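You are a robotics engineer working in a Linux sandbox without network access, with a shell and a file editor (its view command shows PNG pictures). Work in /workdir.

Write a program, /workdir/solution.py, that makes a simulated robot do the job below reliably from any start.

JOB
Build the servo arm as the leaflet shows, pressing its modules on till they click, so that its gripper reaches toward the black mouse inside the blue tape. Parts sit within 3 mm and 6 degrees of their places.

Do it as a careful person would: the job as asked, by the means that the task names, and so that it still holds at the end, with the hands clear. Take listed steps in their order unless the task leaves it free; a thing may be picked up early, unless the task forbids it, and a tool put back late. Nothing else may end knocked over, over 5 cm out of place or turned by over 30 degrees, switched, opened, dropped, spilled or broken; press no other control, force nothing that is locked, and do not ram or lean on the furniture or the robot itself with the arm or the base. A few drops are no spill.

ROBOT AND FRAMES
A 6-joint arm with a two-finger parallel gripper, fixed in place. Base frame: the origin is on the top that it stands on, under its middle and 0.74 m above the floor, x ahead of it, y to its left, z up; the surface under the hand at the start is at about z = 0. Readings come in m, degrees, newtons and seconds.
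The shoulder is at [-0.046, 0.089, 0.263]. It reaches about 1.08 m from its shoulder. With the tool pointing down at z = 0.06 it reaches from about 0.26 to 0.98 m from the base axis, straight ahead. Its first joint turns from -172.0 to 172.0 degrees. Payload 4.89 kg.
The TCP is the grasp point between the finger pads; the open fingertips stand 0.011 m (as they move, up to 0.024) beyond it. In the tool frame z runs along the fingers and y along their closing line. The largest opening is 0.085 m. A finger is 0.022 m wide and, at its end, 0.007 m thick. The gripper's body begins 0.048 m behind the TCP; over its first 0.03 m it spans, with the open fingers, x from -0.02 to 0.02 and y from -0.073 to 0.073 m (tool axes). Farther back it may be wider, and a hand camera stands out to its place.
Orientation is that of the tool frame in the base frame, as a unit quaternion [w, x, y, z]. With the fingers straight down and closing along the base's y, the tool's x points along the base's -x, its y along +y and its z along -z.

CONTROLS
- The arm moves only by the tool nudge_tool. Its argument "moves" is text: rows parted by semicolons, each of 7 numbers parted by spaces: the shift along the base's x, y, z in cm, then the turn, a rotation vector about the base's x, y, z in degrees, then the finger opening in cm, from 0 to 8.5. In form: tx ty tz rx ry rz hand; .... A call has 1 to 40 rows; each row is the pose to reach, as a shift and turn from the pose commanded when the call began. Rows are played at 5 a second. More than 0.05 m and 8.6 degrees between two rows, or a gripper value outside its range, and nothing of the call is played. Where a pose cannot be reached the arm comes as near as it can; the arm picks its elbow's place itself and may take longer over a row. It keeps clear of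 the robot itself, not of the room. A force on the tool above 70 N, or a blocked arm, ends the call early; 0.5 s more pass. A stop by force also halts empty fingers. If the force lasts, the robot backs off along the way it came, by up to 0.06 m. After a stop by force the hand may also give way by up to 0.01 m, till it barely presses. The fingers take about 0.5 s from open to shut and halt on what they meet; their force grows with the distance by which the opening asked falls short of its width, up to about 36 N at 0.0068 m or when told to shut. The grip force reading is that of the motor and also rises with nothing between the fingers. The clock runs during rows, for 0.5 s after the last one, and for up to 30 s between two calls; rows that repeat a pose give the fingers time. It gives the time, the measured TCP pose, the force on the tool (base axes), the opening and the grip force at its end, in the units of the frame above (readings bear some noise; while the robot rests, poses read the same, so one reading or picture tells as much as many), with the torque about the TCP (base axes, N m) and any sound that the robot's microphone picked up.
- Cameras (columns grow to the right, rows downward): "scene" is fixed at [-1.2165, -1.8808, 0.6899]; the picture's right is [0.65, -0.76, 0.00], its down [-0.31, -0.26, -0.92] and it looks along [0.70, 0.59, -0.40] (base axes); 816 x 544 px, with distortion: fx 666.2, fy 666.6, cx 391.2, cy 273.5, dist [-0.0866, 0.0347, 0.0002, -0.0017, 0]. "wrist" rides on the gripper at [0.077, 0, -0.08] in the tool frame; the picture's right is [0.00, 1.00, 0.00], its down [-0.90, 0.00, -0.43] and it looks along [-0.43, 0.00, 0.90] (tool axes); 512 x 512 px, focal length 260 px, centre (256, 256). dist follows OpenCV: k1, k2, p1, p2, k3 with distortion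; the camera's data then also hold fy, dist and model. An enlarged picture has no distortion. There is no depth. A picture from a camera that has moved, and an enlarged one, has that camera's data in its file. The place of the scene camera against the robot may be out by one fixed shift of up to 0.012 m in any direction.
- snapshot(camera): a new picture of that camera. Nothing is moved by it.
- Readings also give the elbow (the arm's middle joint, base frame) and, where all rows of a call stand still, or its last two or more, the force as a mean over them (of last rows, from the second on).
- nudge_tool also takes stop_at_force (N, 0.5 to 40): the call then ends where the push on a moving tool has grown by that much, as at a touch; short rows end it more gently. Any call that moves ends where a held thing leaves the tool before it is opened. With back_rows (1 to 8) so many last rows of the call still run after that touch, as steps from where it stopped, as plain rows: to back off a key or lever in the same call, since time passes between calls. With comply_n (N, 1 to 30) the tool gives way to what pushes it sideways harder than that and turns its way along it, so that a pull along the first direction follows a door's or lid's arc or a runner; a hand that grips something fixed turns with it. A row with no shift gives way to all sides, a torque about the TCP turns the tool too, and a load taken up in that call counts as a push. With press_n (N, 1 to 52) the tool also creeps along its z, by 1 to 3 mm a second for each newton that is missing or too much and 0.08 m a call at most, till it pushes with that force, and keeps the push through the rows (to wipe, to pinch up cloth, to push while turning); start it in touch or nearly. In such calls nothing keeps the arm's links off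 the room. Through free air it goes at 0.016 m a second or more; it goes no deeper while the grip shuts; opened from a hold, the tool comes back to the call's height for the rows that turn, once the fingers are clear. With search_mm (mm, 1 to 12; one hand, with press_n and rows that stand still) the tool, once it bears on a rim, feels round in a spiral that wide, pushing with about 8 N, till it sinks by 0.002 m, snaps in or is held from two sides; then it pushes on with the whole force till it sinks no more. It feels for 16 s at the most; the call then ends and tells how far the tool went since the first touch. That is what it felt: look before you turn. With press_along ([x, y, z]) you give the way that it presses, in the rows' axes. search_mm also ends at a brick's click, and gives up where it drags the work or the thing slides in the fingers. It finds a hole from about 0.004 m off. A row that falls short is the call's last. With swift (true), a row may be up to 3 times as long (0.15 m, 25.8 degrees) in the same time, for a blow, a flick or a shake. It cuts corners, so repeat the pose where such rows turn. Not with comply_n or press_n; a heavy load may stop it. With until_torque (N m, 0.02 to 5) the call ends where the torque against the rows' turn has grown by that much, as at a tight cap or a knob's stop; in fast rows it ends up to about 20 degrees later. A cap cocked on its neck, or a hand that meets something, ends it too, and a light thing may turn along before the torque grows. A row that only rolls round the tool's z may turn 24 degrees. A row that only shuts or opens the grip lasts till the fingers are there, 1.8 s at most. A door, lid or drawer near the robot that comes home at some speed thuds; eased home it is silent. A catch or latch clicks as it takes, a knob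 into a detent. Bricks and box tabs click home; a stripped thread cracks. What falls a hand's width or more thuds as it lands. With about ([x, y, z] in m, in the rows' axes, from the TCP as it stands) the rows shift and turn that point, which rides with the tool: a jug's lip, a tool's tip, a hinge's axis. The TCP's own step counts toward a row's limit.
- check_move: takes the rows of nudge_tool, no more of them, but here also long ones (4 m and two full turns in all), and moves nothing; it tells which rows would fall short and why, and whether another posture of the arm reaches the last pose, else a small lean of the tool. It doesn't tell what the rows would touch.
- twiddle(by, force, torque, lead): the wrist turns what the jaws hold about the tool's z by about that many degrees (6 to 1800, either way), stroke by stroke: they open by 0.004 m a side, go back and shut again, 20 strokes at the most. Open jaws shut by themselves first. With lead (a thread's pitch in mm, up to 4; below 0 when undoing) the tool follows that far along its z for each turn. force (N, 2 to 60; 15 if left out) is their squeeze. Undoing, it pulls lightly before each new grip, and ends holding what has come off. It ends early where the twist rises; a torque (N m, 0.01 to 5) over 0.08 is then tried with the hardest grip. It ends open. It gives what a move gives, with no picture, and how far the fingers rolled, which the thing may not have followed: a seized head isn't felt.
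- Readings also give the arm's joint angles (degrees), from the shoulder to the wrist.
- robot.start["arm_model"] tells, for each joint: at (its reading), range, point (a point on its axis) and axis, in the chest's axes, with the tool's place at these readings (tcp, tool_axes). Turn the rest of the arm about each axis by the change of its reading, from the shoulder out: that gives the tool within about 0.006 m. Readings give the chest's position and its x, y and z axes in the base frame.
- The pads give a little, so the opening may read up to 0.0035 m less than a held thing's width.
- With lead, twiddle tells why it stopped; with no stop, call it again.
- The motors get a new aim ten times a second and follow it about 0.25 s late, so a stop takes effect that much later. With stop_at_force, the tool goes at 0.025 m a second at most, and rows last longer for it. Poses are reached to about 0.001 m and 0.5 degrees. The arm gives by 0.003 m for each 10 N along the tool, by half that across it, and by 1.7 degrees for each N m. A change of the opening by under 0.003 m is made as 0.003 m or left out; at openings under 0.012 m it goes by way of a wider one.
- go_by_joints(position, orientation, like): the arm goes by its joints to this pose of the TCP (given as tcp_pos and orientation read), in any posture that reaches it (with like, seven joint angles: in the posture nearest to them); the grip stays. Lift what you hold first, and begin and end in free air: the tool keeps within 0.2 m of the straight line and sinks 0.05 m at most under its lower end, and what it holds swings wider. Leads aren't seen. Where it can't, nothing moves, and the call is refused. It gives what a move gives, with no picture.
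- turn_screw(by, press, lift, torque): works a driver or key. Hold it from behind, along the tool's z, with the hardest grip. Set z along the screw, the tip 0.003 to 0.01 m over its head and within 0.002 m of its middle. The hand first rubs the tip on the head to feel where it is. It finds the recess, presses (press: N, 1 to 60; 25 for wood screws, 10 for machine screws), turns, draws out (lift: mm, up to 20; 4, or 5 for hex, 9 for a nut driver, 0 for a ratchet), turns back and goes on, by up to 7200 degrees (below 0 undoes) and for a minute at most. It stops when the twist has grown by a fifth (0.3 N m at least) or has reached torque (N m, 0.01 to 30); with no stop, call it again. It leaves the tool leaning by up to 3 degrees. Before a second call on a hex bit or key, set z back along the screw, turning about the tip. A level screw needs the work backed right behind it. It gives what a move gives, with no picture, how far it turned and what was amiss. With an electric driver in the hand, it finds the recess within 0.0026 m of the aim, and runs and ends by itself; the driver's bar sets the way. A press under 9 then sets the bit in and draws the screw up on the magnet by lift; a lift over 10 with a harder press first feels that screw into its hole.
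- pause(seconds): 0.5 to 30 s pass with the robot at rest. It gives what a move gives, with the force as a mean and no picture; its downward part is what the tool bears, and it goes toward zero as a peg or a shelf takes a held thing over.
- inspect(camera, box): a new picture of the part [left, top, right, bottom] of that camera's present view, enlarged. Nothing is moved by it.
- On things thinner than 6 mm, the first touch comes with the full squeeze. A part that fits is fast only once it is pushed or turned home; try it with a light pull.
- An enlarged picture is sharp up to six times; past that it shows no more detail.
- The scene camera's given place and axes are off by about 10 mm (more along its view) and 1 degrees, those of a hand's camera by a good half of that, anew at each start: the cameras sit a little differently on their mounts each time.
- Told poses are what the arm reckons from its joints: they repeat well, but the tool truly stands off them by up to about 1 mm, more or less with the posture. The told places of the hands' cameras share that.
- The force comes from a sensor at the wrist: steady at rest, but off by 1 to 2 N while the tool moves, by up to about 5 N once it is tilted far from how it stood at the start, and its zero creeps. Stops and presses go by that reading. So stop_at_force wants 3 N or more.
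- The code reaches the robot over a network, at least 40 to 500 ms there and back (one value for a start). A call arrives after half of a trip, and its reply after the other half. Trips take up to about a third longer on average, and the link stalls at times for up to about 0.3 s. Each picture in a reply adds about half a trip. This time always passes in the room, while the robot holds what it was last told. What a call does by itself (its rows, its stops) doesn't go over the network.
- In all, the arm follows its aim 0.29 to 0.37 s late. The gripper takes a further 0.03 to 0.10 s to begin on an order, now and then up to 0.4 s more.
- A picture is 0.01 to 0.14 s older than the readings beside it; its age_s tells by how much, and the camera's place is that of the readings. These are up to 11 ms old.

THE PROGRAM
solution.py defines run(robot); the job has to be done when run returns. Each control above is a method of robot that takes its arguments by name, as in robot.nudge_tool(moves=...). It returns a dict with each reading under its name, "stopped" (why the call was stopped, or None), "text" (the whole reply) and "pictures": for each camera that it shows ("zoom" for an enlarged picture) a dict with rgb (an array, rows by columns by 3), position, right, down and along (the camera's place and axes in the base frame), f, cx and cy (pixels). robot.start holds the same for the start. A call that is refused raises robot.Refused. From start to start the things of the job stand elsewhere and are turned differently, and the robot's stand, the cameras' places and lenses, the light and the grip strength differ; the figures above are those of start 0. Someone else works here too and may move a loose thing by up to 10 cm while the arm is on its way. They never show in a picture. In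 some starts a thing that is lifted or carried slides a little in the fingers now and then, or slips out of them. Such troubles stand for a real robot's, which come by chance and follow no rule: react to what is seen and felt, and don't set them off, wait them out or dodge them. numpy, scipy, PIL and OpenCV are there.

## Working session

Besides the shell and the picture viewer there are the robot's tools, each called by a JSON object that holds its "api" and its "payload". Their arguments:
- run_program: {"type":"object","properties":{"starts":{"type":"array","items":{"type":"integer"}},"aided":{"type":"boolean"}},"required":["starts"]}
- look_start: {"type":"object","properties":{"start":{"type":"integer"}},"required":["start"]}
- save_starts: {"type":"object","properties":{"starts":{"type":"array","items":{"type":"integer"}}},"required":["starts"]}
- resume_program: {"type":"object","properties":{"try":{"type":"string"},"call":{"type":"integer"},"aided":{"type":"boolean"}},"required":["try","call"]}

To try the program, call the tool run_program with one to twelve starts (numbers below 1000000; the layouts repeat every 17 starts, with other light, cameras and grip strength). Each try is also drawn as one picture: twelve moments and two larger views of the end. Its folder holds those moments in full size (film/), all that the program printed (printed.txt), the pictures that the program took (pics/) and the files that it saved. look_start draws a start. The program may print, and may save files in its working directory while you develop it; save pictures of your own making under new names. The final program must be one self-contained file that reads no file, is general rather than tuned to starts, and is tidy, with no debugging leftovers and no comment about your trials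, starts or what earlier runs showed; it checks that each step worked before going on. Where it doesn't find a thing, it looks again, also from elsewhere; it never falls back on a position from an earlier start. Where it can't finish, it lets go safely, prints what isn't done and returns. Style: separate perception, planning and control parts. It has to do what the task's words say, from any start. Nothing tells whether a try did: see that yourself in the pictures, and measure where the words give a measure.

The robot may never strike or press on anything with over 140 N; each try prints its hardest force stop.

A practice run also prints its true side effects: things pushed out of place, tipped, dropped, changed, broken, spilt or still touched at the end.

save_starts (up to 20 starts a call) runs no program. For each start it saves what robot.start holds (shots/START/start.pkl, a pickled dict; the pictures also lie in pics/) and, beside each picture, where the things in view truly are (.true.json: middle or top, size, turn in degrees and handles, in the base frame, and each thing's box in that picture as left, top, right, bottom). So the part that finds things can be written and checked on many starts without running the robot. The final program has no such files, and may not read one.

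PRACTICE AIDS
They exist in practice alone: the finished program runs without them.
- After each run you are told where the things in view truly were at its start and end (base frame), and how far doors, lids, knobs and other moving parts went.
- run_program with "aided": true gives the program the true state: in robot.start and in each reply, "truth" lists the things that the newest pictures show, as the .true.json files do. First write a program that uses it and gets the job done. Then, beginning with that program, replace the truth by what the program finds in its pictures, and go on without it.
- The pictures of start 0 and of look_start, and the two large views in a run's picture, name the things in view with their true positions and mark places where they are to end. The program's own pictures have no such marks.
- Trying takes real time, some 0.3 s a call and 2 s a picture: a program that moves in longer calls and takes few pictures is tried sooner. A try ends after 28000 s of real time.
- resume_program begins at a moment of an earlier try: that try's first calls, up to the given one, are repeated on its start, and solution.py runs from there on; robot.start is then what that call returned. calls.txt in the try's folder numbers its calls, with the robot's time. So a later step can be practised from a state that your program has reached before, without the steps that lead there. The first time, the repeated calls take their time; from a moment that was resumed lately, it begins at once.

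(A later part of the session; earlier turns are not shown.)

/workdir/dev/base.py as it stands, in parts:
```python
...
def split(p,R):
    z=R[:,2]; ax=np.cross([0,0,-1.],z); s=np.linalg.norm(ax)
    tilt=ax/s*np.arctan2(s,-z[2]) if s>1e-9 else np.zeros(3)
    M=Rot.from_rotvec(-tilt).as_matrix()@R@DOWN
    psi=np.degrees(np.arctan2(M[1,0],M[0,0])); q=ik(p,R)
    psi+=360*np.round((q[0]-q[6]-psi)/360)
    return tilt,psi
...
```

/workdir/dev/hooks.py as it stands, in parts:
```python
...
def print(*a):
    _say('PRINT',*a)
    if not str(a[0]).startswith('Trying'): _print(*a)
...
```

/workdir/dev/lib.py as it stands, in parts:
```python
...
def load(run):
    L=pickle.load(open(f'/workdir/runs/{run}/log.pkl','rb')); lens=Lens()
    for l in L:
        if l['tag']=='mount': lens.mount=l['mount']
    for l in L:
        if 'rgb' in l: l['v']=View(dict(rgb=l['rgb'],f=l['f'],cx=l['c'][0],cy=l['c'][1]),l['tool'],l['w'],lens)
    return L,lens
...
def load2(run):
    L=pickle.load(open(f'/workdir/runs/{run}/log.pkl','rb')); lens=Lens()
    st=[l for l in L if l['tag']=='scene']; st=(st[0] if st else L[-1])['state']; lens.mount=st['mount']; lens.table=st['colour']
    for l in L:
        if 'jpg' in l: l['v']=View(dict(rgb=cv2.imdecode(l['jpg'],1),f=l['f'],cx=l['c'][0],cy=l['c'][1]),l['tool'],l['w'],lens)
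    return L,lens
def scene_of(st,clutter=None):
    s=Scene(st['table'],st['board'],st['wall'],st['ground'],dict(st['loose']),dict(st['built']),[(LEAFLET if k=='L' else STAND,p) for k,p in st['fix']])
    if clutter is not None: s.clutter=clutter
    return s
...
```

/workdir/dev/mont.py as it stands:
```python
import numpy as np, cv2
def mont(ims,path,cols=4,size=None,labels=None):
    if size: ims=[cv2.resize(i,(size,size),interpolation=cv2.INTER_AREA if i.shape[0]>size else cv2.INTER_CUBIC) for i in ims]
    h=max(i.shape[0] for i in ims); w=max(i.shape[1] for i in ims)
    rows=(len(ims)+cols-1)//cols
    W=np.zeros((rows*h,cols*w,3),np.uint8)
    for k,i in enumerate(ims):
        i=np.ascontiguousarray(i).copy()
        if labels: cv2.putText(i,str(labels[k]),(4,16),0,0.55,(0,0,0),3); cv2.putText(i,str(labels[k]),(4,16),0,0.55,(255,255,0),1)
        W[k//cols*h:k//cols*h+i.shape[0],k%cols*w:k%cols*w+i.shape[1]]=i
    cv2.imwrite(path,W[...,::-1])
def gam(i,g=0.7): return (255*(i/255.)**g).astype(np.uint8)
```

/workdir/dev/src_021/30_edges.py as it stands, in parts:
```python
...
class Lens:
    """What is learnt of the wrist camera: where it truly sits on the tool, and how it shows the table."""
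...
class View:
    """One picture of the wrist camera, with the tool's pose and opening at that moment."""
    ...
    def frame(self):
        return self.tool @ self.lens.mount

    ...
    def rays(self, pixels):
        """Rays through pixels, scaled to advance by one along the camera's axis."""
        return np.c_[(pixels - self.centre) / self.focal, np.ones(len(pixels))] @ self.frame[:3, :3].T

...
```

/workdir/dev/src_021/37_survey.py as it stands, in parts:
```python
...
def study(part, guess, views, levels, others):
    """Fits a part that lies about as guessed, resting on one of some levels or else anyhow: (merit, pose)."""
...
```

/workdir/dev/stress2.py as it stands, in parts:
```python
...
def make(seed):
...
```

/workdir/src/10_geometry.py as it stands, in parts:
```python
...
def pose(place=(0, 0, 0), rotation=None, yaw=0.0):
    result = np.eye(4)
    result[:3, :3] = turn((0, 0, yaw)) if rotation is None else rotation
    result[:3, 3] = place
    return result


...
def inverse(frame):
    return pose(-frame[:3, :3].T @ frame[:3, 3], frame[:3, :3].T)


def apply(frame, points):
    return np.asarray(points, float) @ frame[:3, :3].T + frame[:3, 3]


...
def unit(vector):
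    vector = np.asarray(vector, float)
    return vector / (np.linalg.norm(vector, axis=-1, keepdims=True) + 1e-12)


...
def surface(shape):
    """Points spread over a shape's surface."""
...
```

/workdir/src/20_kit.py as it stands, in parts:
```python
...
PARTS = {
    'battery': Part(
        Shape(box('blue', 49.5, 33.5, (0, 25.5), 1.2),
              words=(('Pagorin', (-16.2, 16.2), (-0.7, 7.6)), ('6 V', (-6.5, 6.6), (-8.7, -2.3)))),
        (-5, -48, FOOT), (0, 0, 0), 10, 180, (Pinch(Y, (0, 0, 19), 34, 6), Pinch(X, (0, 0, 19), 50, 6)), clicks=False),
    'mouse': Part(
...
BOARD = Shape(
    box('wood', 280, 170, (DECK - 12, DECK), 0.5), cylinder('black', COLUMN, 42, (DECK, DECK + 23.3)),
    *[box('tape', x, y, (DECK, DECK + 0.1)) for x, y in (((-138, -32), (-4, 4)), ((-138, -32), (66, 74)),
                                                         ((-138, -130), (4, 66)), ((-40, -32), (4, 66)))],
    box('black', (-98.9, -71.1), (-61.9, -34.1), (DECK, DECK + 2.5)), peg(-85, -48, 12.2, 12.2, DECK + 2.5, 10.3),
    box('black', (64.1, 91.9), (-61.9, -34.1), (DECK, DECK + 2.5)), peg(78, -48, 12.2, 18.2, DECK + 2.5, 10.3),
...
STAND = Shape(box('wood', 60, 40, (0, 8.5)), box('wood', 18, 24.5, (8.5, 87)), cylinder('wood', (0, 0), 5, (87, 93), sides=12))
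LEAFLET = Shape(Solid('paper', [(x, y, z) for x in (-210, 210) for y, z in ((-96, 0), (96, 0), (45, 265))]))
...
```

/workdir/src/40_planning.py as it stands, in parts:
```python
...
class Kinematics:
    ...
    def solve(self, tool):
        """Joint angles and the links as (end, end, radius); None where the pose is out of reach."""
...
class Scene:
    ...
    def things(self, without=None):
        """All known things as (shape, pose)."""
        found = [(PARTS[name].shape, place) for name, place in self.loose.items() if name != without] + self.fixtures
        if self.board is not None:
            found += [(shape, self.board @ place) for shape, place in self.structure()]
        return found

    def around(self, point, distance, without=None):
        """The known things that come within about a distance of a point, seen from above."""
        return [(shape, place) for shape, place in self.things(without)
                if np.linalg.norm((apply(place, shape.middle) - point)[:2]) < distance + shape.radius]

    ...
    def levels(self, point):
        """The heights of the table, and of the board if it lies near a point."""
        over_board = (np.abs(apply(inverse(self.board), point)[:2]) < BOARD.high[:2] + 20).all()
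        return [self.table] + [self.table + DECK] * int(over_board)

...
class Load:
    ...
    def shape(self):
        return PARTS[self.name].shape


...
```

```bash
cd /workdir && cat src/30_edges.py
```

```text
# ======================================================================================
# Perception
# ======================================================================================

# How the materials look, as red, green and blue over those of the table.
COLOURS = {
    'table': (1, 1, 1), 'black': (0.26, 0.26, 0.26), 'gloss': (0.2, 0.2, 0.2), 'wheel': (0.36, 0.36, 0.37),
    'white': (1.35, 1.32, 1.26), 'metal': (1, 1, 1), 'steel': (0.72, 0.72, 0.72), 'shaded steel': (0.52, 0.52, 0.52),
    'blue': (0.45, 0.58, 1.05), 'red': (1.1, 0.36, 0.32), 'yellow': (0.7, 0.54, 0.22), 'green': (0.42, 0.66, 0.52),
    'wood': (1.25, 1.0, 0.65), 'tape': (0.4, 0.7, 1.1), 'tan': (0.62, 0.57, 0.45), 'paper': (1.2, 1.15, 1.1),
    'socket': (0.42, 0.42, 0.42),
}
FICKLE = ('metal', 'steel', 'shaded steel', 'yellow', 'socket')     # these look much lighter or darker with the light


class Lens:
    """What is learnt of the wrist camera: where it truly sits on the tool, and how it shows the table."""

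    def __init__(self):
        self.mount = TOLD_MOUNT.copy()
        self.table = np.full(3, 128.0)


class View:
    """One picture of the wrist camera, with the tool's pose and opening at that moment."""

    def __init__(self, picture, tool, opening, lens):
        self.rgb = picture['rgb']
        self.focal = picture['f']
        self.centre = np.array([picture['cx'], picture['cy']]) - 0.5
        self.size = np.array(self.rgb.shape[1::-1])
        self.tool, self.opening, self.lens = tool, opening, lens

    @property
    def frame(self):
        return self.tool @ self.lens.mount

    def smooth(self):
        return cv2.GaussianBlur(self.rgb.astype(np.float32), (0, 0), 0.8)

    def free_of_hand(self):
        """One where the hand does not hide the picture."""
        coarse = np.stack(np.meshgrid(*(np.arange(4.0, side, 8) for side in self.size)), -1)
        free = np.isinf(self.behind_hand(coarse.reshape(-1, 2), grow=3.0)).reshape(coarse.shape[:2])
        return cv2.resize(cv2.erode(free.astype(np.float32), np.ones((3, 3))), tuple(self.size))

    def pixels(self, points):
        seen = apply(inverse(self.frame), points)
        return seen[..., :2] / np.maximum(seen[..., 2:], 1.0) * self.focal + self.centre

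    def rays(self, pixels):
        """Rays through pixels, scaled to advance by one along the camera's axis."""
        return np.c_[(pixels - self.centre) / self.focal, np.ones(len(pixels))] @ self.frame[:3, :3].T

    def holds(self, pixels, margin=0):
        return ((pixels > margin) & (pixels < self.size - 1 - margin)).all(-1)

    def sample(self, image, pixels):
        grid = pixels.astype(np.float32)
        return cv2.remap(image, grid[..., 0], grid[..., 1], cv2.INTER_LINEAR, borderMode=cv2.BORDER_REPLICATE)

    def behind_hand(self, pixels, grow=1.0):
        """How far along each pixel's ray the hand begins; infinite where it is not in the way."""
        rays = self.rays(pixels) @ self.tool[:3, :3]
        rays[np.abs(rays) < 1e-9] = 1e-9
        boxes = hand_boxes(self.opening)[:7] + np.array([-grow, grow])[:, None]
        reach = (boxes[:, :, None] - self.lens.mount[:3, 3]) / rays
        enter, leave = reach.min(1).max(2), reach.max(1).min(2)
        return np.where((enter < leave) & (enter > 0), enter, np.inf).min(0)


@dataclass
class Outline:
    """Points on the edges that a shape should show in a view."""
    points: np.ndarray      # in the base frame
    pixels: np.ndarray
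    normals: np.ndarray     # across the edge, in the picture
    change: np.ndarray      # the way the colour changes along the normal; zero if unknown
    scale: float            # pixels per mm
    length: float           # mm of edge per point


def outline(view, shape, place, others=(), spacing=5.0):
    """The visible edges between unlike materials. Others are (shape, pose) that may stand in the way."""
    eye = apply(inverse(place), view.frame[:3, 3])
    scale = view.focal / np.linalg.norm(eye - shape.middle)
    ends, owner, crease = [], [], []
    for number, solid in enumerate(shape.solids):
        facing = (solid.planes[:, :3] @ eye + solid.planes[:, 3] > 0)[solid.sides]
        square = (solid.planes[solid.sides[:, 0], :3] * solid.planes[solid.sides[:, 1], :3]).sum(1) < 0.1
        inner = facing.all(1) & square & (solid.material == 'white')
        used = inner | (facing[:, 0] != facing[:, 1])
        ends.append(solid.edges[used])
        owner.append(np.full(used.sum(), number))
        crease.append(inner[used])
    ends, owner, crease = np.concatenate(ends), np.concatenate(owner), np.concatenate(crease)
    drawn = view.pixels(apply(place, ends))
    counts = np.minimum(np.linalg.norm(drawn[:, 1] - drawn[:, 0], axis=1) / spacing + 0.7, 200).astype(int)
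    edge = np.repeat(np.arange(len(ends)), counts)
    share = (np.arange(len(edge)) - (np.cumsum(counts) - counts)[edge] + 0.5) / counts[edge]
    points = apply(place, ends[edge, 0] + share[:, None] * (ends[edge, 1] - ends[edge, 0]))
    pixels = view.pixels(points)
    inside = view.holds(pixels, 5)
    edge, points, pixels = edge[inside], points[inside], pixels[inside]
    normals = unit(drawn[edge, 1] - drawn[edge, 0])[:, ::-1] * [-1, 1]

    rays = view.rays(np.concatenate([pixels, pixels - 1.2 * normals, pixels + 1.2 * normals]))
    depth, hit = (a.reshape(3, -1) for a in shape.cast(eye, rays @ place[:3, :3]))
    distance = apply(inverse(view.frame), points)[:, 2]
    names = np.array([solid.material for solid in shape.solids] + ['table'])
    before, after = names[hit[1]], names[hit[2]]
    visible = (depth[0] > distance - 0.4) & ((hit[1] == owner[edge]) | (hit[2] == owner[edge]))
    hand = view.behind_hand(pixels)
    visible &= (hand > distance) & (np.isinf(hand) | (hit[1:] >= 0).all(0))
    for other, there in others:
        start = apply(inverse(there), view.frame[:3, 3])
        far, which = (a.reshape(3, -1) for a in other.cast(start, rays @ there[:3, :3]))
        visible &= far[0] > distance - 1.0
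        behind = np.array([solid.material for solid in other.solids] + ['table'])[which]
        before = np.where(far[1] < depth[1], behind[1], before)
        after = np.where(far[2] < depth[2], behind[2], after)
        depth = np.minimum(depth, far)
    change = np.array([np.subtract(COLOURS[b], COLOURS[a]) for a, b in zip(before, after)]).reshape(-1, 3)
    dark = np.isin([before, after], ('black', 'gloss'))
    known = (np.linalg.norm(change, axis=1) > 0.5) & (dark.any(0) | ~np.isin([before, after], FICKLE).any(0))
    keep = visible & (((before != after) & ~dark.all(0)) | crease[edge])
    return Outline(points[keep], pixels[keep], normals[keep], (unit(change) * known[:, None])[keep],
                   scale, spacing / scale)


def find_edges(view, lines, reach):
    """For each point of an outline: how many pixels off the picture's edge lies, and its contrast."""
    reach = max(3, int(reach * lines.scale))
    steps = np.arange(-reach - 2.0, reach + 3.0)
    across = lines.pixels[:, None] + steps[None, :, None] * lines.normals[:, None]
    along = (lines.normals[:, ::-1] * [1, -1])[:, None]
    profile = np.mean([view.sample(view.smooth, across + side * along) for side in (-1.5, 0, 1.5)], axis=0)
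    slope = (profile[:, 2:] - profile[:, :-2]) / 2
    slope = np.where(lines.change.any(1)[:, None], (slope * lines.change[:, None]).sum(2), np.linalg.norm(slope, axis=2))
    left, mid, right = slope[:, :-2], slope[:, 1:-1], slope[:, 2:]
    steps = steps[2:-2]
    merit = np.where((mid >= left) & (mid > right), np.sqrt(np.maximum(mid, 0)), 0) * np.exp(-0.7 * (steps / reach) ** 2)
    best = (np.arange(len(merit)), merit.argmax(1))
    fine = 0.5 * (left - right)[best] / np.minimum((left - 2 * mid + right)[best], -1e-6)
    return steps[best[1]] + np.clip(fine, -1, 1), np.where(merit[best] > 0, mid[best], 0)


def edge_equations(view, lines, reach):
    """Misses in mm, their weights, and the way each point has to move to shrink its miss."""
    if not len(lines.points):
        return np.zeros(0), np.zeros(0), np.zeros((0, 3))
    offset, contrast = find_edges(view, lines, reach)
    seen = apply(inverse(view.frame), lines.points)
    way = np.c_[lines.normals, -(lines.normals * seen[:, :2]).sum(1) / seen[:, 2]]
    weight = np.clip((contrast - 1.5) / 6, 0, 1) * lines.length / 10 / 0.15 ** 2
    return offset * seen[:, 2] / view.focal, weight, way @ view.frame[:3, :3].T


def motion_columns(points, way, about):
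    """How the misses answer to a shift along, and a turn about, the axes of a frame."""
    return np.c_[way @ about[:3, :3], np.radians(np.cross(points - about[:3, 3], way) @ about[:3, :3])]


def robust_step(matrix, miss, weight, sigmas, so_far, reach):
    """Least squares step that pays little heed to outliers and keeps near the first guess."""
    prior = np.asarray(sigmas, float) ** -2
    step = np.zeros(len(prior))
    for tolerance in np.geomspace(reach, max(reach / 4, 0.25), 6):
        trust = weight / (1 + ((miss - matrix @ step) / tolerance) ** 2) ** 2
        step = np.linalg.solve(matrix.T @ (matrix * trust[:, None]) + np.diag(prior),
                               matrix.T @ (trust * miss) - prior * so_far)
    return step


@dataclass
class Sighting:
    """A fitted pose, and for each view the share of the outline that the picture bears out."""
    place: np.ndarray
    support: np.ndarray


ON_TABLE = (20, 20, 0.25, 0.05, 0.05, 20)
ANYHOW = (10, 10, 10, 15, 15, 15)
POSE_NOISE = 0.25


def fit_pose(shape, place, views, sigmas=ON_TABLE, reaches=(4, 2.5, 1.5, 1, 0.8), others=(), axes=None):
    """Moves a shape till its edges meet those in the views.

    The sigmas say how freely it may shift along and turn about the given axes (else the base's).
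    """
    sigmas = np.r_[sigmas, np.full(3 * len(views), POSE_NOISE if len(views) > 1 else 1e-3)]
    total = np.zeros(len(sigmas))
    for reach in reaches:
        about = pose(apply(place, shape.middle), np.eye(3) if axes is None else axes)
        rows, misses, weights = [], [], []
        for k, view in enumerate(views):
            own = slice(6 + 3 * k, 9 + 3 * k)
            lines = outline(view, shape, shifted(place, total[own]), others)
            miss, weight, way = edge_equations(view, lines, reach)
            block = np.zeros((len(miss), len(sigmas)))
            block[:, :6], block[:, own] = motion_columns(lines.points, way, about), way
            rows.append(block), misses.append(miss), weights.append(weight)
        step = robust_step(np.concatenate(rows), np.concatenate(misses), np.concatenate(weights), sigmas, total, reach)
        total += step
        place = about @ small_pose(step[:6]) @ inverse(about) @ place
    return Sighting(place, np.array([support(view, shape, shifted(place, total[6 + 3 * k:9 + 3 * k]), others)
                                     for k, view in enumerate(views)]))


def support(view, shape, place, others=()):
    """The share of a shape's outline that a view bears out; not a number if little of it shows."""
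    lines = outline(view, shape, place, others)
    if len(lines.points) < 12:
        return np.nan
    offset, contrast = find_edges(view, lines, 1.5)
    return float(np.mean((np.abs(offset) < max(0.6 * lines.scale, 0.9)) & (contrast > 2.0)))


def calibrate(lens, views, board):
    """Finds the camera's place on the tool and the board's pose from views of the board."""
    sigmas = np.r_[30, 30, 3, 0.1, 0.1, 10, 10, 10, 10, 1, 1, 1, np.full(3 * len(views), POSE_NOISE)]
    total = np.zeros(len(sigmas))
    for reach in (7, 5, 4, 3, 2, 1.5, 1, 1):
        rows, misses, weights = [], [], []
        for k, view in enumerate(views):
            own = slice(12 + 3 * k, 15 + 3 * k)
            lines = outline(view, BOARD, shifted(board, total[own]), spacing=7)
            miss, weight, way = edge_equations(view, lines, reach)
            block = np.zeros((len(miss), len(sigmas)))
            block[:, :6] = motion_columns(lines.points, way, board)
            block[:, 6:12], block[:, own] = -motion_columns(lines.points, way, view.frame), way
            rows.append(block), misses.append(miss), weights.append(weight * 0.2)
        step = robust_step(np.concatenate(rows), np.concatenate(misses), np.concatenate(weights), sigmas, total, reach)
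        total += step
        board = board @ small_pose(step[:6])
        lens.mount = lens.mount @ small_pose(step[6:12])
    return Sighting(board, np.array([support(view, BOARD, shifted(board, total[12 + 3 * k:15 + 3 * k]))
                                     for k, view in enumerate(views)]))


def guess_mount(lens, views, boards):
    """Roughly places the camera so that the board's poses, found view by view, come to agree."""
    middles = np.array([board[:3, 3] for board in boards])
    rows = [np.c_[view.frame[:3, :3], -np.eye(3)] for view in views]
    matrix = np.r_[np.concatenate(rows), np.diag([0.05, 0.05, 0.05, 0, 0, 1])]
    wanted = np.r_[-middles.ravel(), np.zeros(6)]
    answer = np.linalg.lstsq(matrix, wanted, rcond=None)[0]
    lens.mount = lens.mount @ pose(answer[:3])
    return pose(answer[3:], yaw=yaw_of(np.sum(boards, axis=0)))
```

```bash
cd /workdir && for s in 17 19 21 23; do echo == $s; grep -E "study|PRINT Try" runs/025_start$s/log.txt | grep -v -E "test drop|slipped" | grep -v "study counterw.*603" | sed -e 's/ views//' -e 's/   */ /g' | cut -c1-150; done
```

```text
== 17
[115 172s] study battery 1.22 [649. 116. 41.] tilt 64 up [-0.21 0.87 0.44] 4 TRUE [649. 116. 42.] tilt 64 (6.3s)
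[180 281s] study mouse 0.83 [567. 209. 30.] tilt 0 up [ 0. -0. 1.] 4 TRUE [566. 209. 30.] tilt 0 (9.9s)
[255 401s] study controller 0.82 [733. 122. 28.] tilt 0 up [-0. 0. 1.] 4 TRUE [733. 122. 30.] tilt 0 (12.3s)
[474 744s] study elbow servo 0.78 [913. 23. 24.] tilt 41 up [-0.66 -0. 0.75] 4 TRUE [914. 24. 23.] tilt 39 (7.4s)
[653 1051s] study wrist servo 0.54 [727. 148. 35.] tilt 117 up [ 0.89 0. -0.45] 4 TRUE [720. 149. 47.] tilt 80 (14.5s)
[665 1076s] study wrist servo 0.52 [726. 149. 34.] tilt 117 up [ 0.89 0. -0.45] 4 TRUE [720. 149. 47.] tilt 80 (12.4s)
[686 1137s] study wrist servo 0.49 [716. 161. 34.] tilt 117 up [ 0.89 0. -0.45] 4 TRUE [720. 149. 47.] tilt 80 (15.8s)
[704 1185s] study wrist servo 0.51 [116. 3. 21.] tilt 117 up [ 0.89 0. -0.45] 3 TRUE [720. 149. 47.] tilt 80 (6.4s)
[710 1198s] study wrist servo 0.52 [52. 10. 41.] tilt 100 up [ 0.86 -0.49 -0.18] 2 TRUE [720. 149. 47.] tilt 80 (3.9s)
[719 1213s] study wrist servo 0.49 [131. -11. 15.] tilt 90 up [ 1. -0.07 -0.01] 3 TRUE [720. 149. 47.] tilt 80 (7.5s)
[740 1258s] study wrist servo 0.53 [726. 150. 34.] tilt 117 up [ 0.89 0. -0.45] 4 TRUE [720. 149. 47.] tilt 80 (15.0s)
[740 1258s] PRINT Trying again: the wrist servo was not found.
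[762 1322s] study wrist servo 0.52 [727. 149. 35.] tilt 117 up [ 0.89 0. -0.45] 4 TRUE [720. 149. 47.] tilt 80 (11.7s)
[774 1345s] study wrist servo 0.53 [726. 149. 34.] tilt 117 up [ 0.89 0. -0.45] 4 TRUE [720. 149. 47.] tilt 80 (11.5s)
[795 1401s] study wrist servo 0.52 [727. 148. 35.] tilt 117 up [ 0.89 0. -0.45] 4 TRUE [720. 149. 47.] tilt 80 (12.5s)
[813 1446s] study wrist servo 0.47 [121. 7. 21.] tilt 117 up [ 0.89 0. -0.45] 3 TRUE [720. 149. 47.] tilt 80 (7.4s)
[822 1464s] study wrist servo 0.40 [79. 2. 21.] tilt 117 up [ 0.89 0. -0.45] 3 TRUE [720. 149. 47.] tilt 80 (6.1s)
[831 1480s] study wrist servo 0.50 [138. -33. 21.] tilt 117 up [ 0.89 0. -0.45] 3 TRUE [720. 149. 47.] tilt 80 (7.4s)
[852 1525s] study wrist servo 0.53 [727. 149. 35.] tilt 117 up [ 0.89 0. -0.45] 4 TRUE [720. 149. 47.] tilt 80 (12.1s)
[852 1525s] PRINT Trying again: the wrist servo was not found.
[875 1586s] study wrist servo 0.52 [726. 149. 34.] tilt 117 up [ 0.89 0. -0.45] 4 TRUE [720. 149. 47.] tilt 80 (11.4s)
[887 1610s] study wrist servo 0.49 [729. 151. 35.] tilt 117 up [ 0.89 0. -0.45] 4 TRUE [720. 149. 47.] tilt 80 (15.3s)
[908 1672s] study wrist servo 0.52 [726. 147. 34.] tilt 117 up [ 0.89 0. -0.45] 4 TRUE [720. 149. 47.] tilt 80 (12.3s)
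[926 1716s] study wrist servo 0.47 [109. -16. 21.] tilt 117 up [ 0.89 0. -0.45] 3 TRUE [720. 149. 47.] tilt 80 (6.0s)
[935 1732s] study wrist servo 0.51 [ 60. 176. 21.] tilt 117 up [ 0.89 0. -0.45] 3 TRUE [720. 149. 47.] tilt 80 (6.4s)
[944 1750s] study wrist servo 0.48 [61. 8. 33.] tilt 114 up [ 0.82 0.39 -0.41] 3 TRUE [720. 149. 47.] tilt 80 (6.2s)
[965 1802s] study wrist servo 0.53 [727. 149. 35.] tilt 117 up [ 0.89 0. -0.45] 4 TRUE [720. 149. 47.] tilt 80 (14.2s)
[965 1802s] PRINT Trying again: the wrist servo was not found.
[988 1863s] study wrist servo 0.52 [727. 148. 34.] tilt 117 up [ 0.89 0. -0.45] 4 TRUE [720. 149. 47.] tilt 80 (14.6s)
[1000 1889s] study wrist servo 0.55 [716. 158. 38.] tilt 108 up [ 0.92 0.22 -0.31] 4 TRUE [720. 149. 47.] tilt 80 (12.8s)
[1021 1944s] study wrist servo 0.53 [725. 149. 34.] tilt 117 up [ 0.89 0. -0.45] 4 TRUE [720. 149. 47.] tilt 80 (13.7s)
[1039 1990s] study wrist servo 0.49 [70. 8. 36.] tilt 95 up [ 0.92 0.37 -0.09] 3 TRUE [720. 149. 47.] tilt 80 (5.4s)
[1048 2006s] study wrist servo 0.49 [80. 14. 17.] tilt 102 up [ 0.9 -0.39 -0.21] 3 TRUE [720. 149. 47.] tilt 80 (6.3s)
[1057 2024s] study wrist servo 0.46 [107. 40. 21.] tilt 117 up [ 0.89 0. -0.45] 3 TRUE [720. 149. 47.] tilt 80 (5.5s)
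[1078 2068s] study wrist servo 0.51 [729. 152. 35.] tilt 117 up [ 0.89 0. -0.45] 4 TRUE [720. 149. 47.] tilt 80 (14.9s)
[1090 2097s] study wrist servo 0.53 [729. 152. 35.] tilt 117 up [ 0.89 0. -0.45] 4 TRUE [720. 149. 47.] tilt 80 (13.6s)
[1090 2097s] PRINT Trying again: the wrist servo was not found.
[1113 2161s] study wrist servo 0.52 [727. 148. 34.] tilt 117 up [ 0.89 0. -0.45] 4 TRUE [720. 149. 47.] tilt 80 (13.1s)
[1125 2186s] study wrist servo 0.53 [726. 150. 34.] tilt 117 up [ 0.89 0. -0.45] 4 TRUE [720. 149. 47.] tilt 80 (13.6s)
[1146 2248s] study wrist servo 0.56 [726. 148. 36.] tilt 121 up [ 0.85 -0.11 -0.52] 4 TRUE [720. 149. 47.] tilt 80 (12.6s)
[1164 2295s] study wrist servo 0.43 [73. 5. 9.] tilt 111 up [ 0.72 -0.59 -0.36] 3 TRUE [720. 149. 47.] tilt 80 (8.0s)
[1173 2313s] study wrist servo 0.49 [115. 2. 21.] tilt 117 up [ 0.89 0. -0.45] 3 TRUE [720. 149. 47.] tilt 80 (7.4s)
[1182 2329s] study wrist servo 0.52 [130. -23. 5.] tilt 103 up [ 0.85 -0.47 -0.23] 3 TRUE [720. 149. 47.] tilt 80 (7.9s)
[1203 2377s] study wrist servo 0.73 [720. 149. 48.] tilt 81 up [-0.34 0.93 0.16] 4 TRUE [720. 149. 47.] tilt 80 (16.6s)
[1236 2433s] study mouse 0.84 [561. 212. 30.] tilt 0 up [ 0. -0. 1.] 4 TRUE [560. 212. 30.] tilt 0 (11.6s)
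[1327 2581s] study gripper 0.70 [740. -52. 23.] tilt 100 up [-0. 0.98 -0.18] 4 TRUE [740. -52. 23.] tilt 101 (10.4s)
[1396 2707s] study gripper 0.72 [643. -3. 11.] tilt 89 up [ 1. -0. 0.02] 4 TRUE [643. -3. 10.] tilt 89 (12.4s)
[1482 2833s] study camera 0.84 [385. 246. 13.] tilt 0 up [-0. 0. 1.] 4 TRUE [385. 246. 13.] tilt 0 (5.1s)
== 19
[115 175s] study battery 1.20 [ 549. -371. 34.] tilt 22 up [-0. 0.37 0.93] 4 TRUE [ 549. -371. 34.] tilt 22 (5.9s)
[261 400s] study controller 0.79 [ 566. -182. 21.] tilt 19 up [-0.1 -0.31 0.94] 4 TRUE [ 566. -182. 21.] tilt 18 (12.1s)
[397 631s] PRINT Trying again: the fingers did not close on the turntable.
[562 890s] study elbow servo 0.74 [ 666. -377. 198.] tilt 0 up [-0. -0. 1.] 4 TRUE [ 667. -377. 198.] tilt 0 (10.9s)
[656 1054s] study counterweight 1.13 [ 556. -517. 8.] tilt 0 up [-0. -0. 1.] 4 TRUE [ 557. -517. 8.] tilt 0 (2.3s)
[725 1177s] study wrist servo 0.80 [ 441. -234. 18.] tilt 95 up [-0. 1. -0.09] 4 TRUE [ 442. -234. 17.] tilt 95 (11.3s)
[758 1231s] study mouse 0.84 [ 556. -273. 30.] tilt 0 up [0. 0. 1.] 4 TRUE [ 555. -272. 30.] tilt 0 (10.7s)
== 21
[144 252s] study stop button 0.81 [ 491. -283. 27.] tilt 0 up [-0. 0. 1.] 4 TRUE [ 492. -283. 27.] tilt 0 (5.7s)
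[332 582s] study elbow servo 0.83 [ 791. -386. 18.] tilt 147 up [-0.54 -0. -0.84] 4 TRUE [ 791. -387. 19.] tilt 147 (13.5s)
[527 946s] study counterweight 0.63 [ 757. -390. 7.] tilt 180 up [ 0. -0. -1.] 4 TRUE [ 758. -390. 8.] tilt 180 (5.0s)
[589 1063s] study counterweight 1.15 [ 762. -460. 7.] tilt 0 up [0. 0. 1.] 4 TRUE [ 763. -460. 8.] tilt 0 (1.7s)
[647 1171s] study wrist servo 0.81 [ 678. -213. 17.] tilt 95 up [ 0. 1. -0.09] 4 TRUE [ 678. -213. 17.] tilt 95 (13.5s)
== 23
[115 211s] study battery 1.19 [ 484. -337. 13.] tilt 0 up [0. 0. 1.] 4 TRUE [ 483. -337. 13.] tilt 0 (1.5s)
[223 405s] study stop button 0.70 [ 581. -218. 28.] tilt 97 up [ 0.52 -0.85 -0.12] 4 TRUE [ 581. -219. 29.] tilt 101 (6.4s)
[317 586s] study controller 0.82 [ 380. -207. 12.] tilt 0 up [-0. 0. 1.] 4 TRUE [ 379. -207. 12.] tilt 0 (7.3s)
[387 712s] study base servo 0.86 [ 896. -467. 10.] tilt 90 up [ 0. -1. 0.] 4 TRUE [ 896. -467. 10.] tilt 90 (2.8s)
[798 1479s] study counterweight 1.15 [ 666. -470. 8.] tilt 0 up [-0. -0. 1.] 4 TRUE [ 666. -470. 8.] tilt 0 (2.1s)
[1059 1963s] PRINT Trying again: the counterweight could not be approached.
[1169 2165s] PRINT Trying again: the counterweight could not be approached.
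[1263 2382s] PRINT Trying again: the counterweight does not go on.
[1291 2429s] study counterweight 0.71 [ 767. -471. 8.] tilt 0 up [-0. -0. 1.] 4 TRUE [ 753. -322. 279.] tilt 180 (stale) (5.7s)
[1328 2553s] PRINT Trying again: the counterweight does not go on.
[1356 2600s] study counterweight 0.71 [ 768. -471. 8.] tilt 0 up [0. 0. 1.] 4 TRUE [ 753. -323. 280.] tilt 180 (stale) (6.6s)
[1395 2673s] study counterweight 0.71 [ 768. -471. 8.] tilt 0 up [-0. -0. 1.] 4 TRUE [ 768. -472. 8.] tilt 180 (6.4s)
[1452 2828s] PRINT Trying again: the counterweight does not go on.
[1480 2876s] study counterweight 0.71 [ 768. -471. 8.] tilt 0 up [0. 0. 1.] 4 TRUE [ 767. -471. 8.] tilt 180 (6.8s)
[1504 2923s] study counterweight 0.72 [ 768. -471. 8.] tilt 0 up [0. 0. 1.] 4 TRUE [ 767. -471. 8.] tilt 180 (5.1s)
[1547 3050s] PRINT Trying again: the counterweight does not go on.
[1575 3097s] study counterweight 0.71 [ 767. -471. 8.] tilt 0 up [0. 0. 1.] 4 TRUE [ 753. -323. 278.] tilt 178 (stale) (5.5s)
[1599 3142s] study counterweight 0.72 [ 767. -471. 8.] tilt 0 up [0. 0. 1.] 4 TRUE [ 753. -323. 278.] tilt 178 (stale) (5.7s)
[1640 3268s] PRINT Trying again: the counterweight does not go on.
[1668 3314s] study counterweight 0.70 [ 768. -471. 8.] tilt 0 up [-0. -0. 1.] 4 TRUE [ 753. -323. 279.] tilt 180 (stale) (6.0s)
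[1711 3443s] PRINT Trying again: the counterweight does not go on.
```

```bash
cd /workdir && cat > dev/t26.py <<'EOF'
exec(open('/workdir/dev/lib.py').read())
L,lens=load2('025_start17')
ims=[]
for l in L:
    if 'v' in l and (641<l['call']<=653 or 1191<l['call']<=1203): ims.append(cv2.resize(gam(l['v'].rgb),(400,400))); print(l['call'],l['tag'],l['up']); t=l['truth']['wrist servo']
print(t)
cv2.imwrite('/workdir/dev/o.png',np.vstack([np.hstack(ims[i:i+4]) for i in (0,4)])[...,::-1])
EOF
python dev/t26.py; ls runs; du -sh runs; df -h /workdir | tail -1
```

```text
644 look_round look_closely
647 look_round look_closely
650 look_round look_closely
653 look_round look_closely
1194 look_round look_closely
1197 look_round look_closely
1200 look_round look_closely
1203 look_round look_closely
{'name': 'wrist servo', 'centre': [0.72, 0.149, 0.047], 'size': [0.074, 0.036, 0.065], 'yaw': 48.0, 'tilt': 80, 'foot_top_z': [0.012, 0.083]}
002_start1
003_start1
004_start1
005_start1
006_start4
007_start10
008_start10
009_start10
010_start15
011_start15
012_start15
013_start15
014_start15
015_start15
016_start0
016_start1
016_start2
016_start3
016_start4
016_start5
016_start6
016_start7
016_start8
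017_start10
018_start0
018_start1
018_start2
018_start3
018_start4
018_start5
019_start2
020_start4
021_start0
021_start1
021_start2
021_start3
022_start2
022_start3
022_start4
022_start6
022_start7
022_start8
023_start11
023_start12
023_start13
023_start14
023_start15
023_start16
023_start9
024_start10
024_start11
024_start12
024_start5
025_start17
025_start19
025_start21
025_start23
2.7G	runs
/dev/vda        252G  4.1G   78G   5% /
```

View /workdir/dev/o.png

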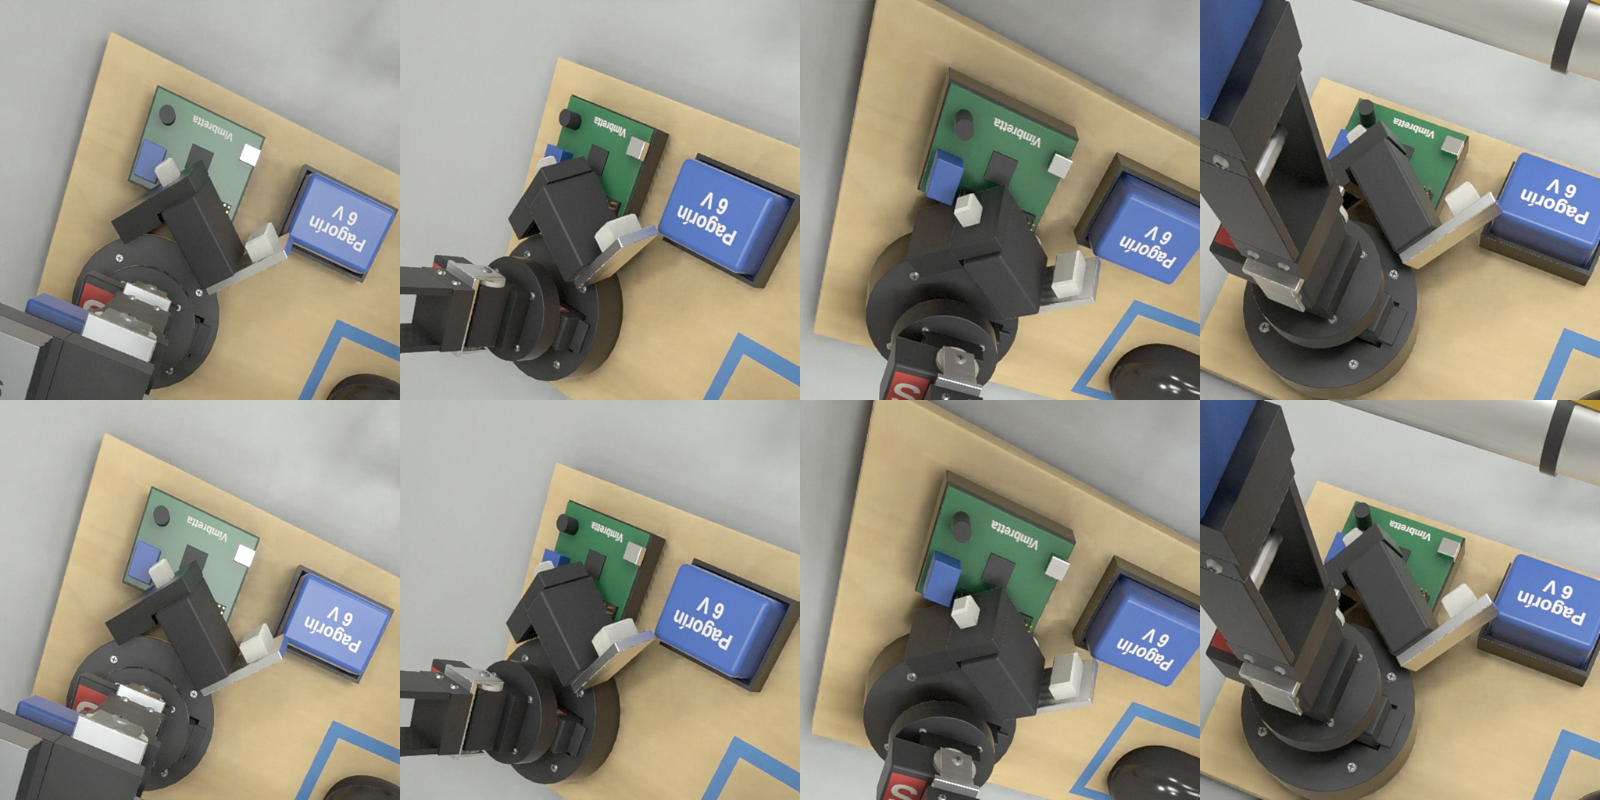

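```bash
cd /workdir && cat > dev/mkset.py <<'EOF'
exec(open('/workdir/dev/lib.py').read())
import os
out=[]
for r in sorted(glob.glob('/workdir/runs/0[1-9]*')):
    if not os.path.exists(r+'/log.pkl'): continue
    try: L=pickle.load(open(r+'/log.pkl','rb'))
    except Exception as e: print(r,e); continue
    groups=[]; prev=None
    for l in L:
        if l.get('up')=='look_closely' and 'jpg' in l:
            if prev is not None and prev.get('up')=='look_closely' and len(groups[-1])<4 and l['call']-prev['call']<=4: groups[-1].append(l)
            else: groups.append([l])
        prev=l
    seen={}
    for g in groups:
        n=g[0]['name']; fresh=[l for l in g if l.get('fresh') and n in l['fresh']]
        if len(g)<3 or not fresh: continue
        t=fresh[-1]['truth'][n]; key=(n,tuple(t['centre']),t.get('tilt'))
        seen[key]=seen.get(key,0)+1
        if seen[key]>3: continue
        out.append(dict(run=r.split('/')[-1],name=n,truth=t,call=g[-1]['call'],state=g[-1]['state'],views=[{k:l[k] for k in ('jpg','f','c','tool','w')} for l in g],guess=g[-1].get('guess')))
    print(r[-12:],len(groups),len(out))
pickle.dump(out,open('/workdir/dev/studies.pkl','wb'))
EOF
python dev/mkset.py | grep -v " 0 " | tail -30
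cat > dev/evalstudy.py <<'EOF'
exec(open('/workdir/dev/lib.py').read())
import time
D=pickle.load(open('/workdir/dev/studies.pkl','rb'))
def case(d):
    lens=Lens(); lens.mount=d['state']['mount']; lens.table=d['state']['colour']
    views=[View(dict(rgb=cv2.imdecode(l['jpg'],1),f=l['f'],cx=l['c'][0],cy=l['c'][1]),l['tool'],l['w'],lens) for l in d['views']]
    A=np.zeros((3,3)); b=np.zeros(3)
    for v in views:
        u=unit(v.rays(v.size[None]/2.0)[0]); M=np.eye(3)-np.outer(u,u); A+=M; b+=M@v.frame[:3,3]
    spot=np.linalg.solve(A,b); sc=scene_of(d['state']); part=PARTS[d['name']]
    guess=d['guess'] if d.get('guess') is not None else pose(spot-part.shape.middle)
    return part,guess,views,sc,spot
def good(d,place):
    c=apply(place,PARTS[d['name']].shape.middle); e=np.linalg.norm(c-np.array(d['truth']['centre'])*1000); t=np.degrees(np.arccos(np.clip(place[2,2],-1,1)))
    return e<3.2 and abs(t-(d['truth'].get('tilt') or 0))<7,e,t
if __name__=='__main__':
    half=int(sys.argv[1]); sel=sys.argv[2:]
    for i,d in enumerate(D):
        if half<2 and i%2!=half or sel and not (str(i) in sel or d['name'] in sel): continue
        part,guess,views,sc,spot=case(d); off=np.linalg.norm(spot-np.array(d['truth']['centre'])*1000)
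        if off>40: continue
        t0=time.time(); m,p=study(part,guess,views,sc.levels(spot),sc.around(spot,150,d['name']))
        ok,e,t=good(d,p)
        print(i,d['run'],d['call'],d['name'],'OK ' if ok else 'BAD',f"merit {m:.2f} err {e:.1f} tilt {t:.0f}/{d['truth'].get('tilt')} z {d['truth']['centre'][2]*1000:.0f} off {off:.0f} {time.time()-t0:.0f}s",flush=True)
EOF
wc -l dev/stress_b.txt; grep -E "FAIL|Error|Trace" dev/stress_b.txt | cut -c1-250
```

```text
s/021_start0 1 1
/023_start11 11 4
/023_start12 4 8
/023_start13 1 9
/023_start14 1 10
s/023_start9 1 11
/024_start12 1 12
/025_start17 43 23
/025_start19 6 29
/025_start21 5 34
/025_start23 27 45
300 dev/stress_b.txt
1024 _start11 ['base servo:lean30/w20', 'turntable:lean15/w56', 'forearm:lean0/w12', 'counterweight:lean0/w28', 'camera:lean0/w24', 'DRAG elbow servo [-17.5  -30.31   0.  ] lean32', 'FAIL elbow servo r1033 relyaw -35'] 6
1031 _start10 ['FAIL stop button r665 relyaw 3', 'controller:lean8/w46', 'turntable:lean15/w56', 'forearm:lean15/w12'] 10
1050 2_start4 ['controller:lean15/w60', 'shoulder servo:lean0/w42', 'forearm:lean15/w12', 'FAIL gripper r653 relyaw -56'] 10
1096 _start11 ['stop button:lean8/w30', 'base servo:lean23/w20', 'shoulder servo:lean23/w42', 'camera:lean0/w24', 'FAIL elbow servo r1037 relyaw -21', 'DRAG forearm [-65.78  23.94   0.  ] lean39', 'forearm:lean8/w12'] 13
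1240 2_start3 ['turntable:lean23/w56', 'forearm:lean30/w12', 'counterweight:lean0/w28', 'FAIL elbow servo r1046 relyaw -40'] 6
```

```bash
cd /workdir && export OMP_NUM_THREADS=1 OPENBLAS_NUM_THREADS=1; (python dev/evalstudy.py 0 > dev/e0.txt & python dev/evalstudy.py 1 > dev/e1.txt; wait); cat dev/e0.txt dev/e1.txt | sort -n
```

```text
0 021_start0 131 mouse OK  merit 0.82 err 0.7 tilt 0/0 z 30 off 24 8s
2 023_start11 417 elbow servo OK  merit 0.84 err 0.9 tilt 0/0 z 24 off 15 7s
4 023_start12 113 battery OK  merit 1.17 err 0.7 tilt 0/0 z 13 off 15 1s
5 023_start12 448 elbow servo OK  merit 0.86 err 0.5 tilt 0/0 z 24 off 35 2s
6 023_start12 541 elbow servo OK  merit 0.80 err 0.6 tilt 0/0 z 24 off 23 9s
7 023_start12 608 elbow servo OK  merit 0.80 err 0.4 tilt 0/0 z 24 off 22 10s
8 023_start13 102 battery OK  merit 1.15 err 0.6 tilt 0/0 z 13 off 16 1s
9 023_start14 302 elbow servo OK  merit 0.83 err 0.4 tilt 0/0 z 24 off 18 9s
10 023_start9 106 battery OK  merit 1.11 err 0.9 tilt 0/0 z 13 off 18 1s
11 024_start12 370 elbow servo OK  merit 0.85 err 0.5 tilt 147/147 z 19 off 18 2s
12 025_start17 115 battery OK  merit 1.22 err 0.5 tilt 64/64 z 42 off 25 5s
13 025_start17 180 mouse OK  merit 0.83 err 0.7 tilt 0/0 z 30 off 23 9s
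14 025_start17 255 controller OK  merit 0.82 err 2.1 tilt 0/0 z 30 off 21 13s
15 025_start17 474 elbow servo OK  merit 0.78 err 1.4 tilt 41/39 z 23 off 17 8s
16 025_start17 653 wrist servo BAD merit 0.53 err 13.7 tilt 117/80 z 47 off 25 14s
18 025_start17 686 wrist servo BAD merit 0.52 err 10.3 tilt 111/80 z 47 off 36 15s
19 025_start17 1236 mouse OK  merit 0.84 err 0.6 tilt 0/0 z 30 off 24 12s
20 025_start17 1327 gripper OK  merit 0.70 err 0.6 tilt 100/101 z 23 off 27 11s
21 025_start17 1396 gripper OK  merit 0.72 err 0.8 tilt 89/89 z 10 off 29 12s
22 025_start17 1482 camera OK  merit 0.84 err 0.7 tilt 0/0 z 13 off 11 5s
23 025_start19 115 battery OK  merit 1.20 err 0.2 tilt 22/22 z 34 off 11 6s
24 025_start19 261 controller OK  merit 0.79 err 0.5 tilt 19/18 z 21 off 30 12s
25 025_start19 562 elbow servo BAD merit 0.38 err 17.2 tilt 93/0 z 198 off 21 11s
26 025_start19 656 counterweight OK  merit 1.13 err 1.0 tilt 0/0 z 8 off 10 2s
27 025_start19 725 wrist servo OK  merit 0.80 err 1.1 tilt 95/95 z 17 off 26 10s
28 025_start19 758 mouse OK  merit 0.85 err 1.3 tilt 0/0 z 30 off 24 11s
29 025_start21 144 stop button OK  merit 0.81 err 1.0 tilt 0/0 z 27 off 12 4s
30 025_start21 332 elbow servo OK  merit 0.83 err 1.3 tilt 147/147 z 19 off 18 12s
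31 025_start21 527 counterweight OK  merit 0.63 err 0.9 tilt 180/180 z 8 off 10 5s
32 025_start21 589 counterweight OK  merit 1.15 err 1.3 tilt 0/0 z 8 off 11 2s
33 025_start21 647 wrist servo OK  merit 0.81 err 0.5 tilt 95/95 z 17 off 25 16s
34 025_start23 115 battery OK  merit 1.18 err 0.8 tilt 0/0 z 13 off 15 2s
35 025_start23 223 stop button OK  merit 0.70 err 1.2 tilt 97/101 z 29 off 10 6s
36 025_start23 317 controller OK  merit 0.82 err 0.8 tilt 0/0 z 12 off 19 11s
37 025_start23 387 base servo OK  merit 0.86 err 0.4 tilt 90/90 z 10 off 15 2s
38 025_start23 798 counterweight OK  merit 1.15 err 0.5 tilt 0/0 z 8 off 12 2s
39 025_start23 843 counterweight BAD merit 0.65 err 0.2 tilt 0/180 z 8 off 11 8s
40 025_start23 882 counterweight BAD merit 0.67 err 0.3 tilt 0/180 z 8 off 11 6s
41 025_start23 906 counterweight BAD merit 0.68 err 0.4 tilt 0/180 z 8 off 10 8s
42 025_start23 1395 counterweight BAD merit 0.71 err 0.7 tilt 0/180 z 8 off 10 5s
43 025_start23 1480 counterweight BAD merit 0.71 err 0.6 tilt 0/180 z 8 off 10 6s
44 025_start23 1504 counterweight BAD merit 0.72 err 0.7 tilt 0/180 z 8 off 11 5s
```

```bash
cd /workdir && cat > dev/t27.py <<'EOF'
exec(open("/workdir/dev/stress2.py").read().rsplit("if __name__",1)[0])
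for seed,n in ((1024,'elbow servo'),(1031,'stop button'),(1050,'gripper'),(1096,'elbow servo'),(1240,'elbow servo')):
    k,sc,r=make(seed)
    P=sc.loose[n]; own=apply(P,surface(PARTS[n].shape))[:,:2]
    print(seed,n,apply(inverse(sc.board),P[:3,3]).round(), sorted((round(KDTree(apply(Q,surface(sh))[:,:2]).query(own)[0].min()), 'L' if sh is LEAFLET else 'B' if sh is BOARD else 'S' if sh is STAND else [m for m in PARTS if PARTS[m].shape is sh][0]) for sh,Q in sc.things(n))[:3], [apply(inverse(sc.board),Q[:3,3]).round() for sh,Q in sc.fixtures if sh is LEAFLET])
EOF
python dev/t27.py
```

```text
1024 elbow servo [302. 224.   0.] [(52, 'L'), (61, 'base servo'), (119, 'forearm')] [array([  3., 294.,  -4.]), array([-650.,  308.,    2.])]
1031 stop button [-250.  397.    0.] [(29, 'L'), (172, 'L'), (205, 'gripper')] [array([  7., 313.,  -5.]), array([-646.,  312.,   -1.])]
1050 gripper [-318.  426.    0.] [(65, 'L'), (111, 'L'), (230, 'mouse')] [array([-28., 314.,  -2.]), array([-648.,  309.,    1.])]
1096 elbow servo [297. 235.   0.] [(38, 'forearm'), (50, 'L'), (101, 'upper arm link')] [array([  3., 294.,  -4.]), array([-650.,  308.,    2.])]
1240 elbow servo [284. 285.   0.] [(55, 'L'), (167, 'shoulder servo'), (181, 'forearm')] [array([  2., 318.,  -6.]), array([-646.,  306.,    4.])]
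```

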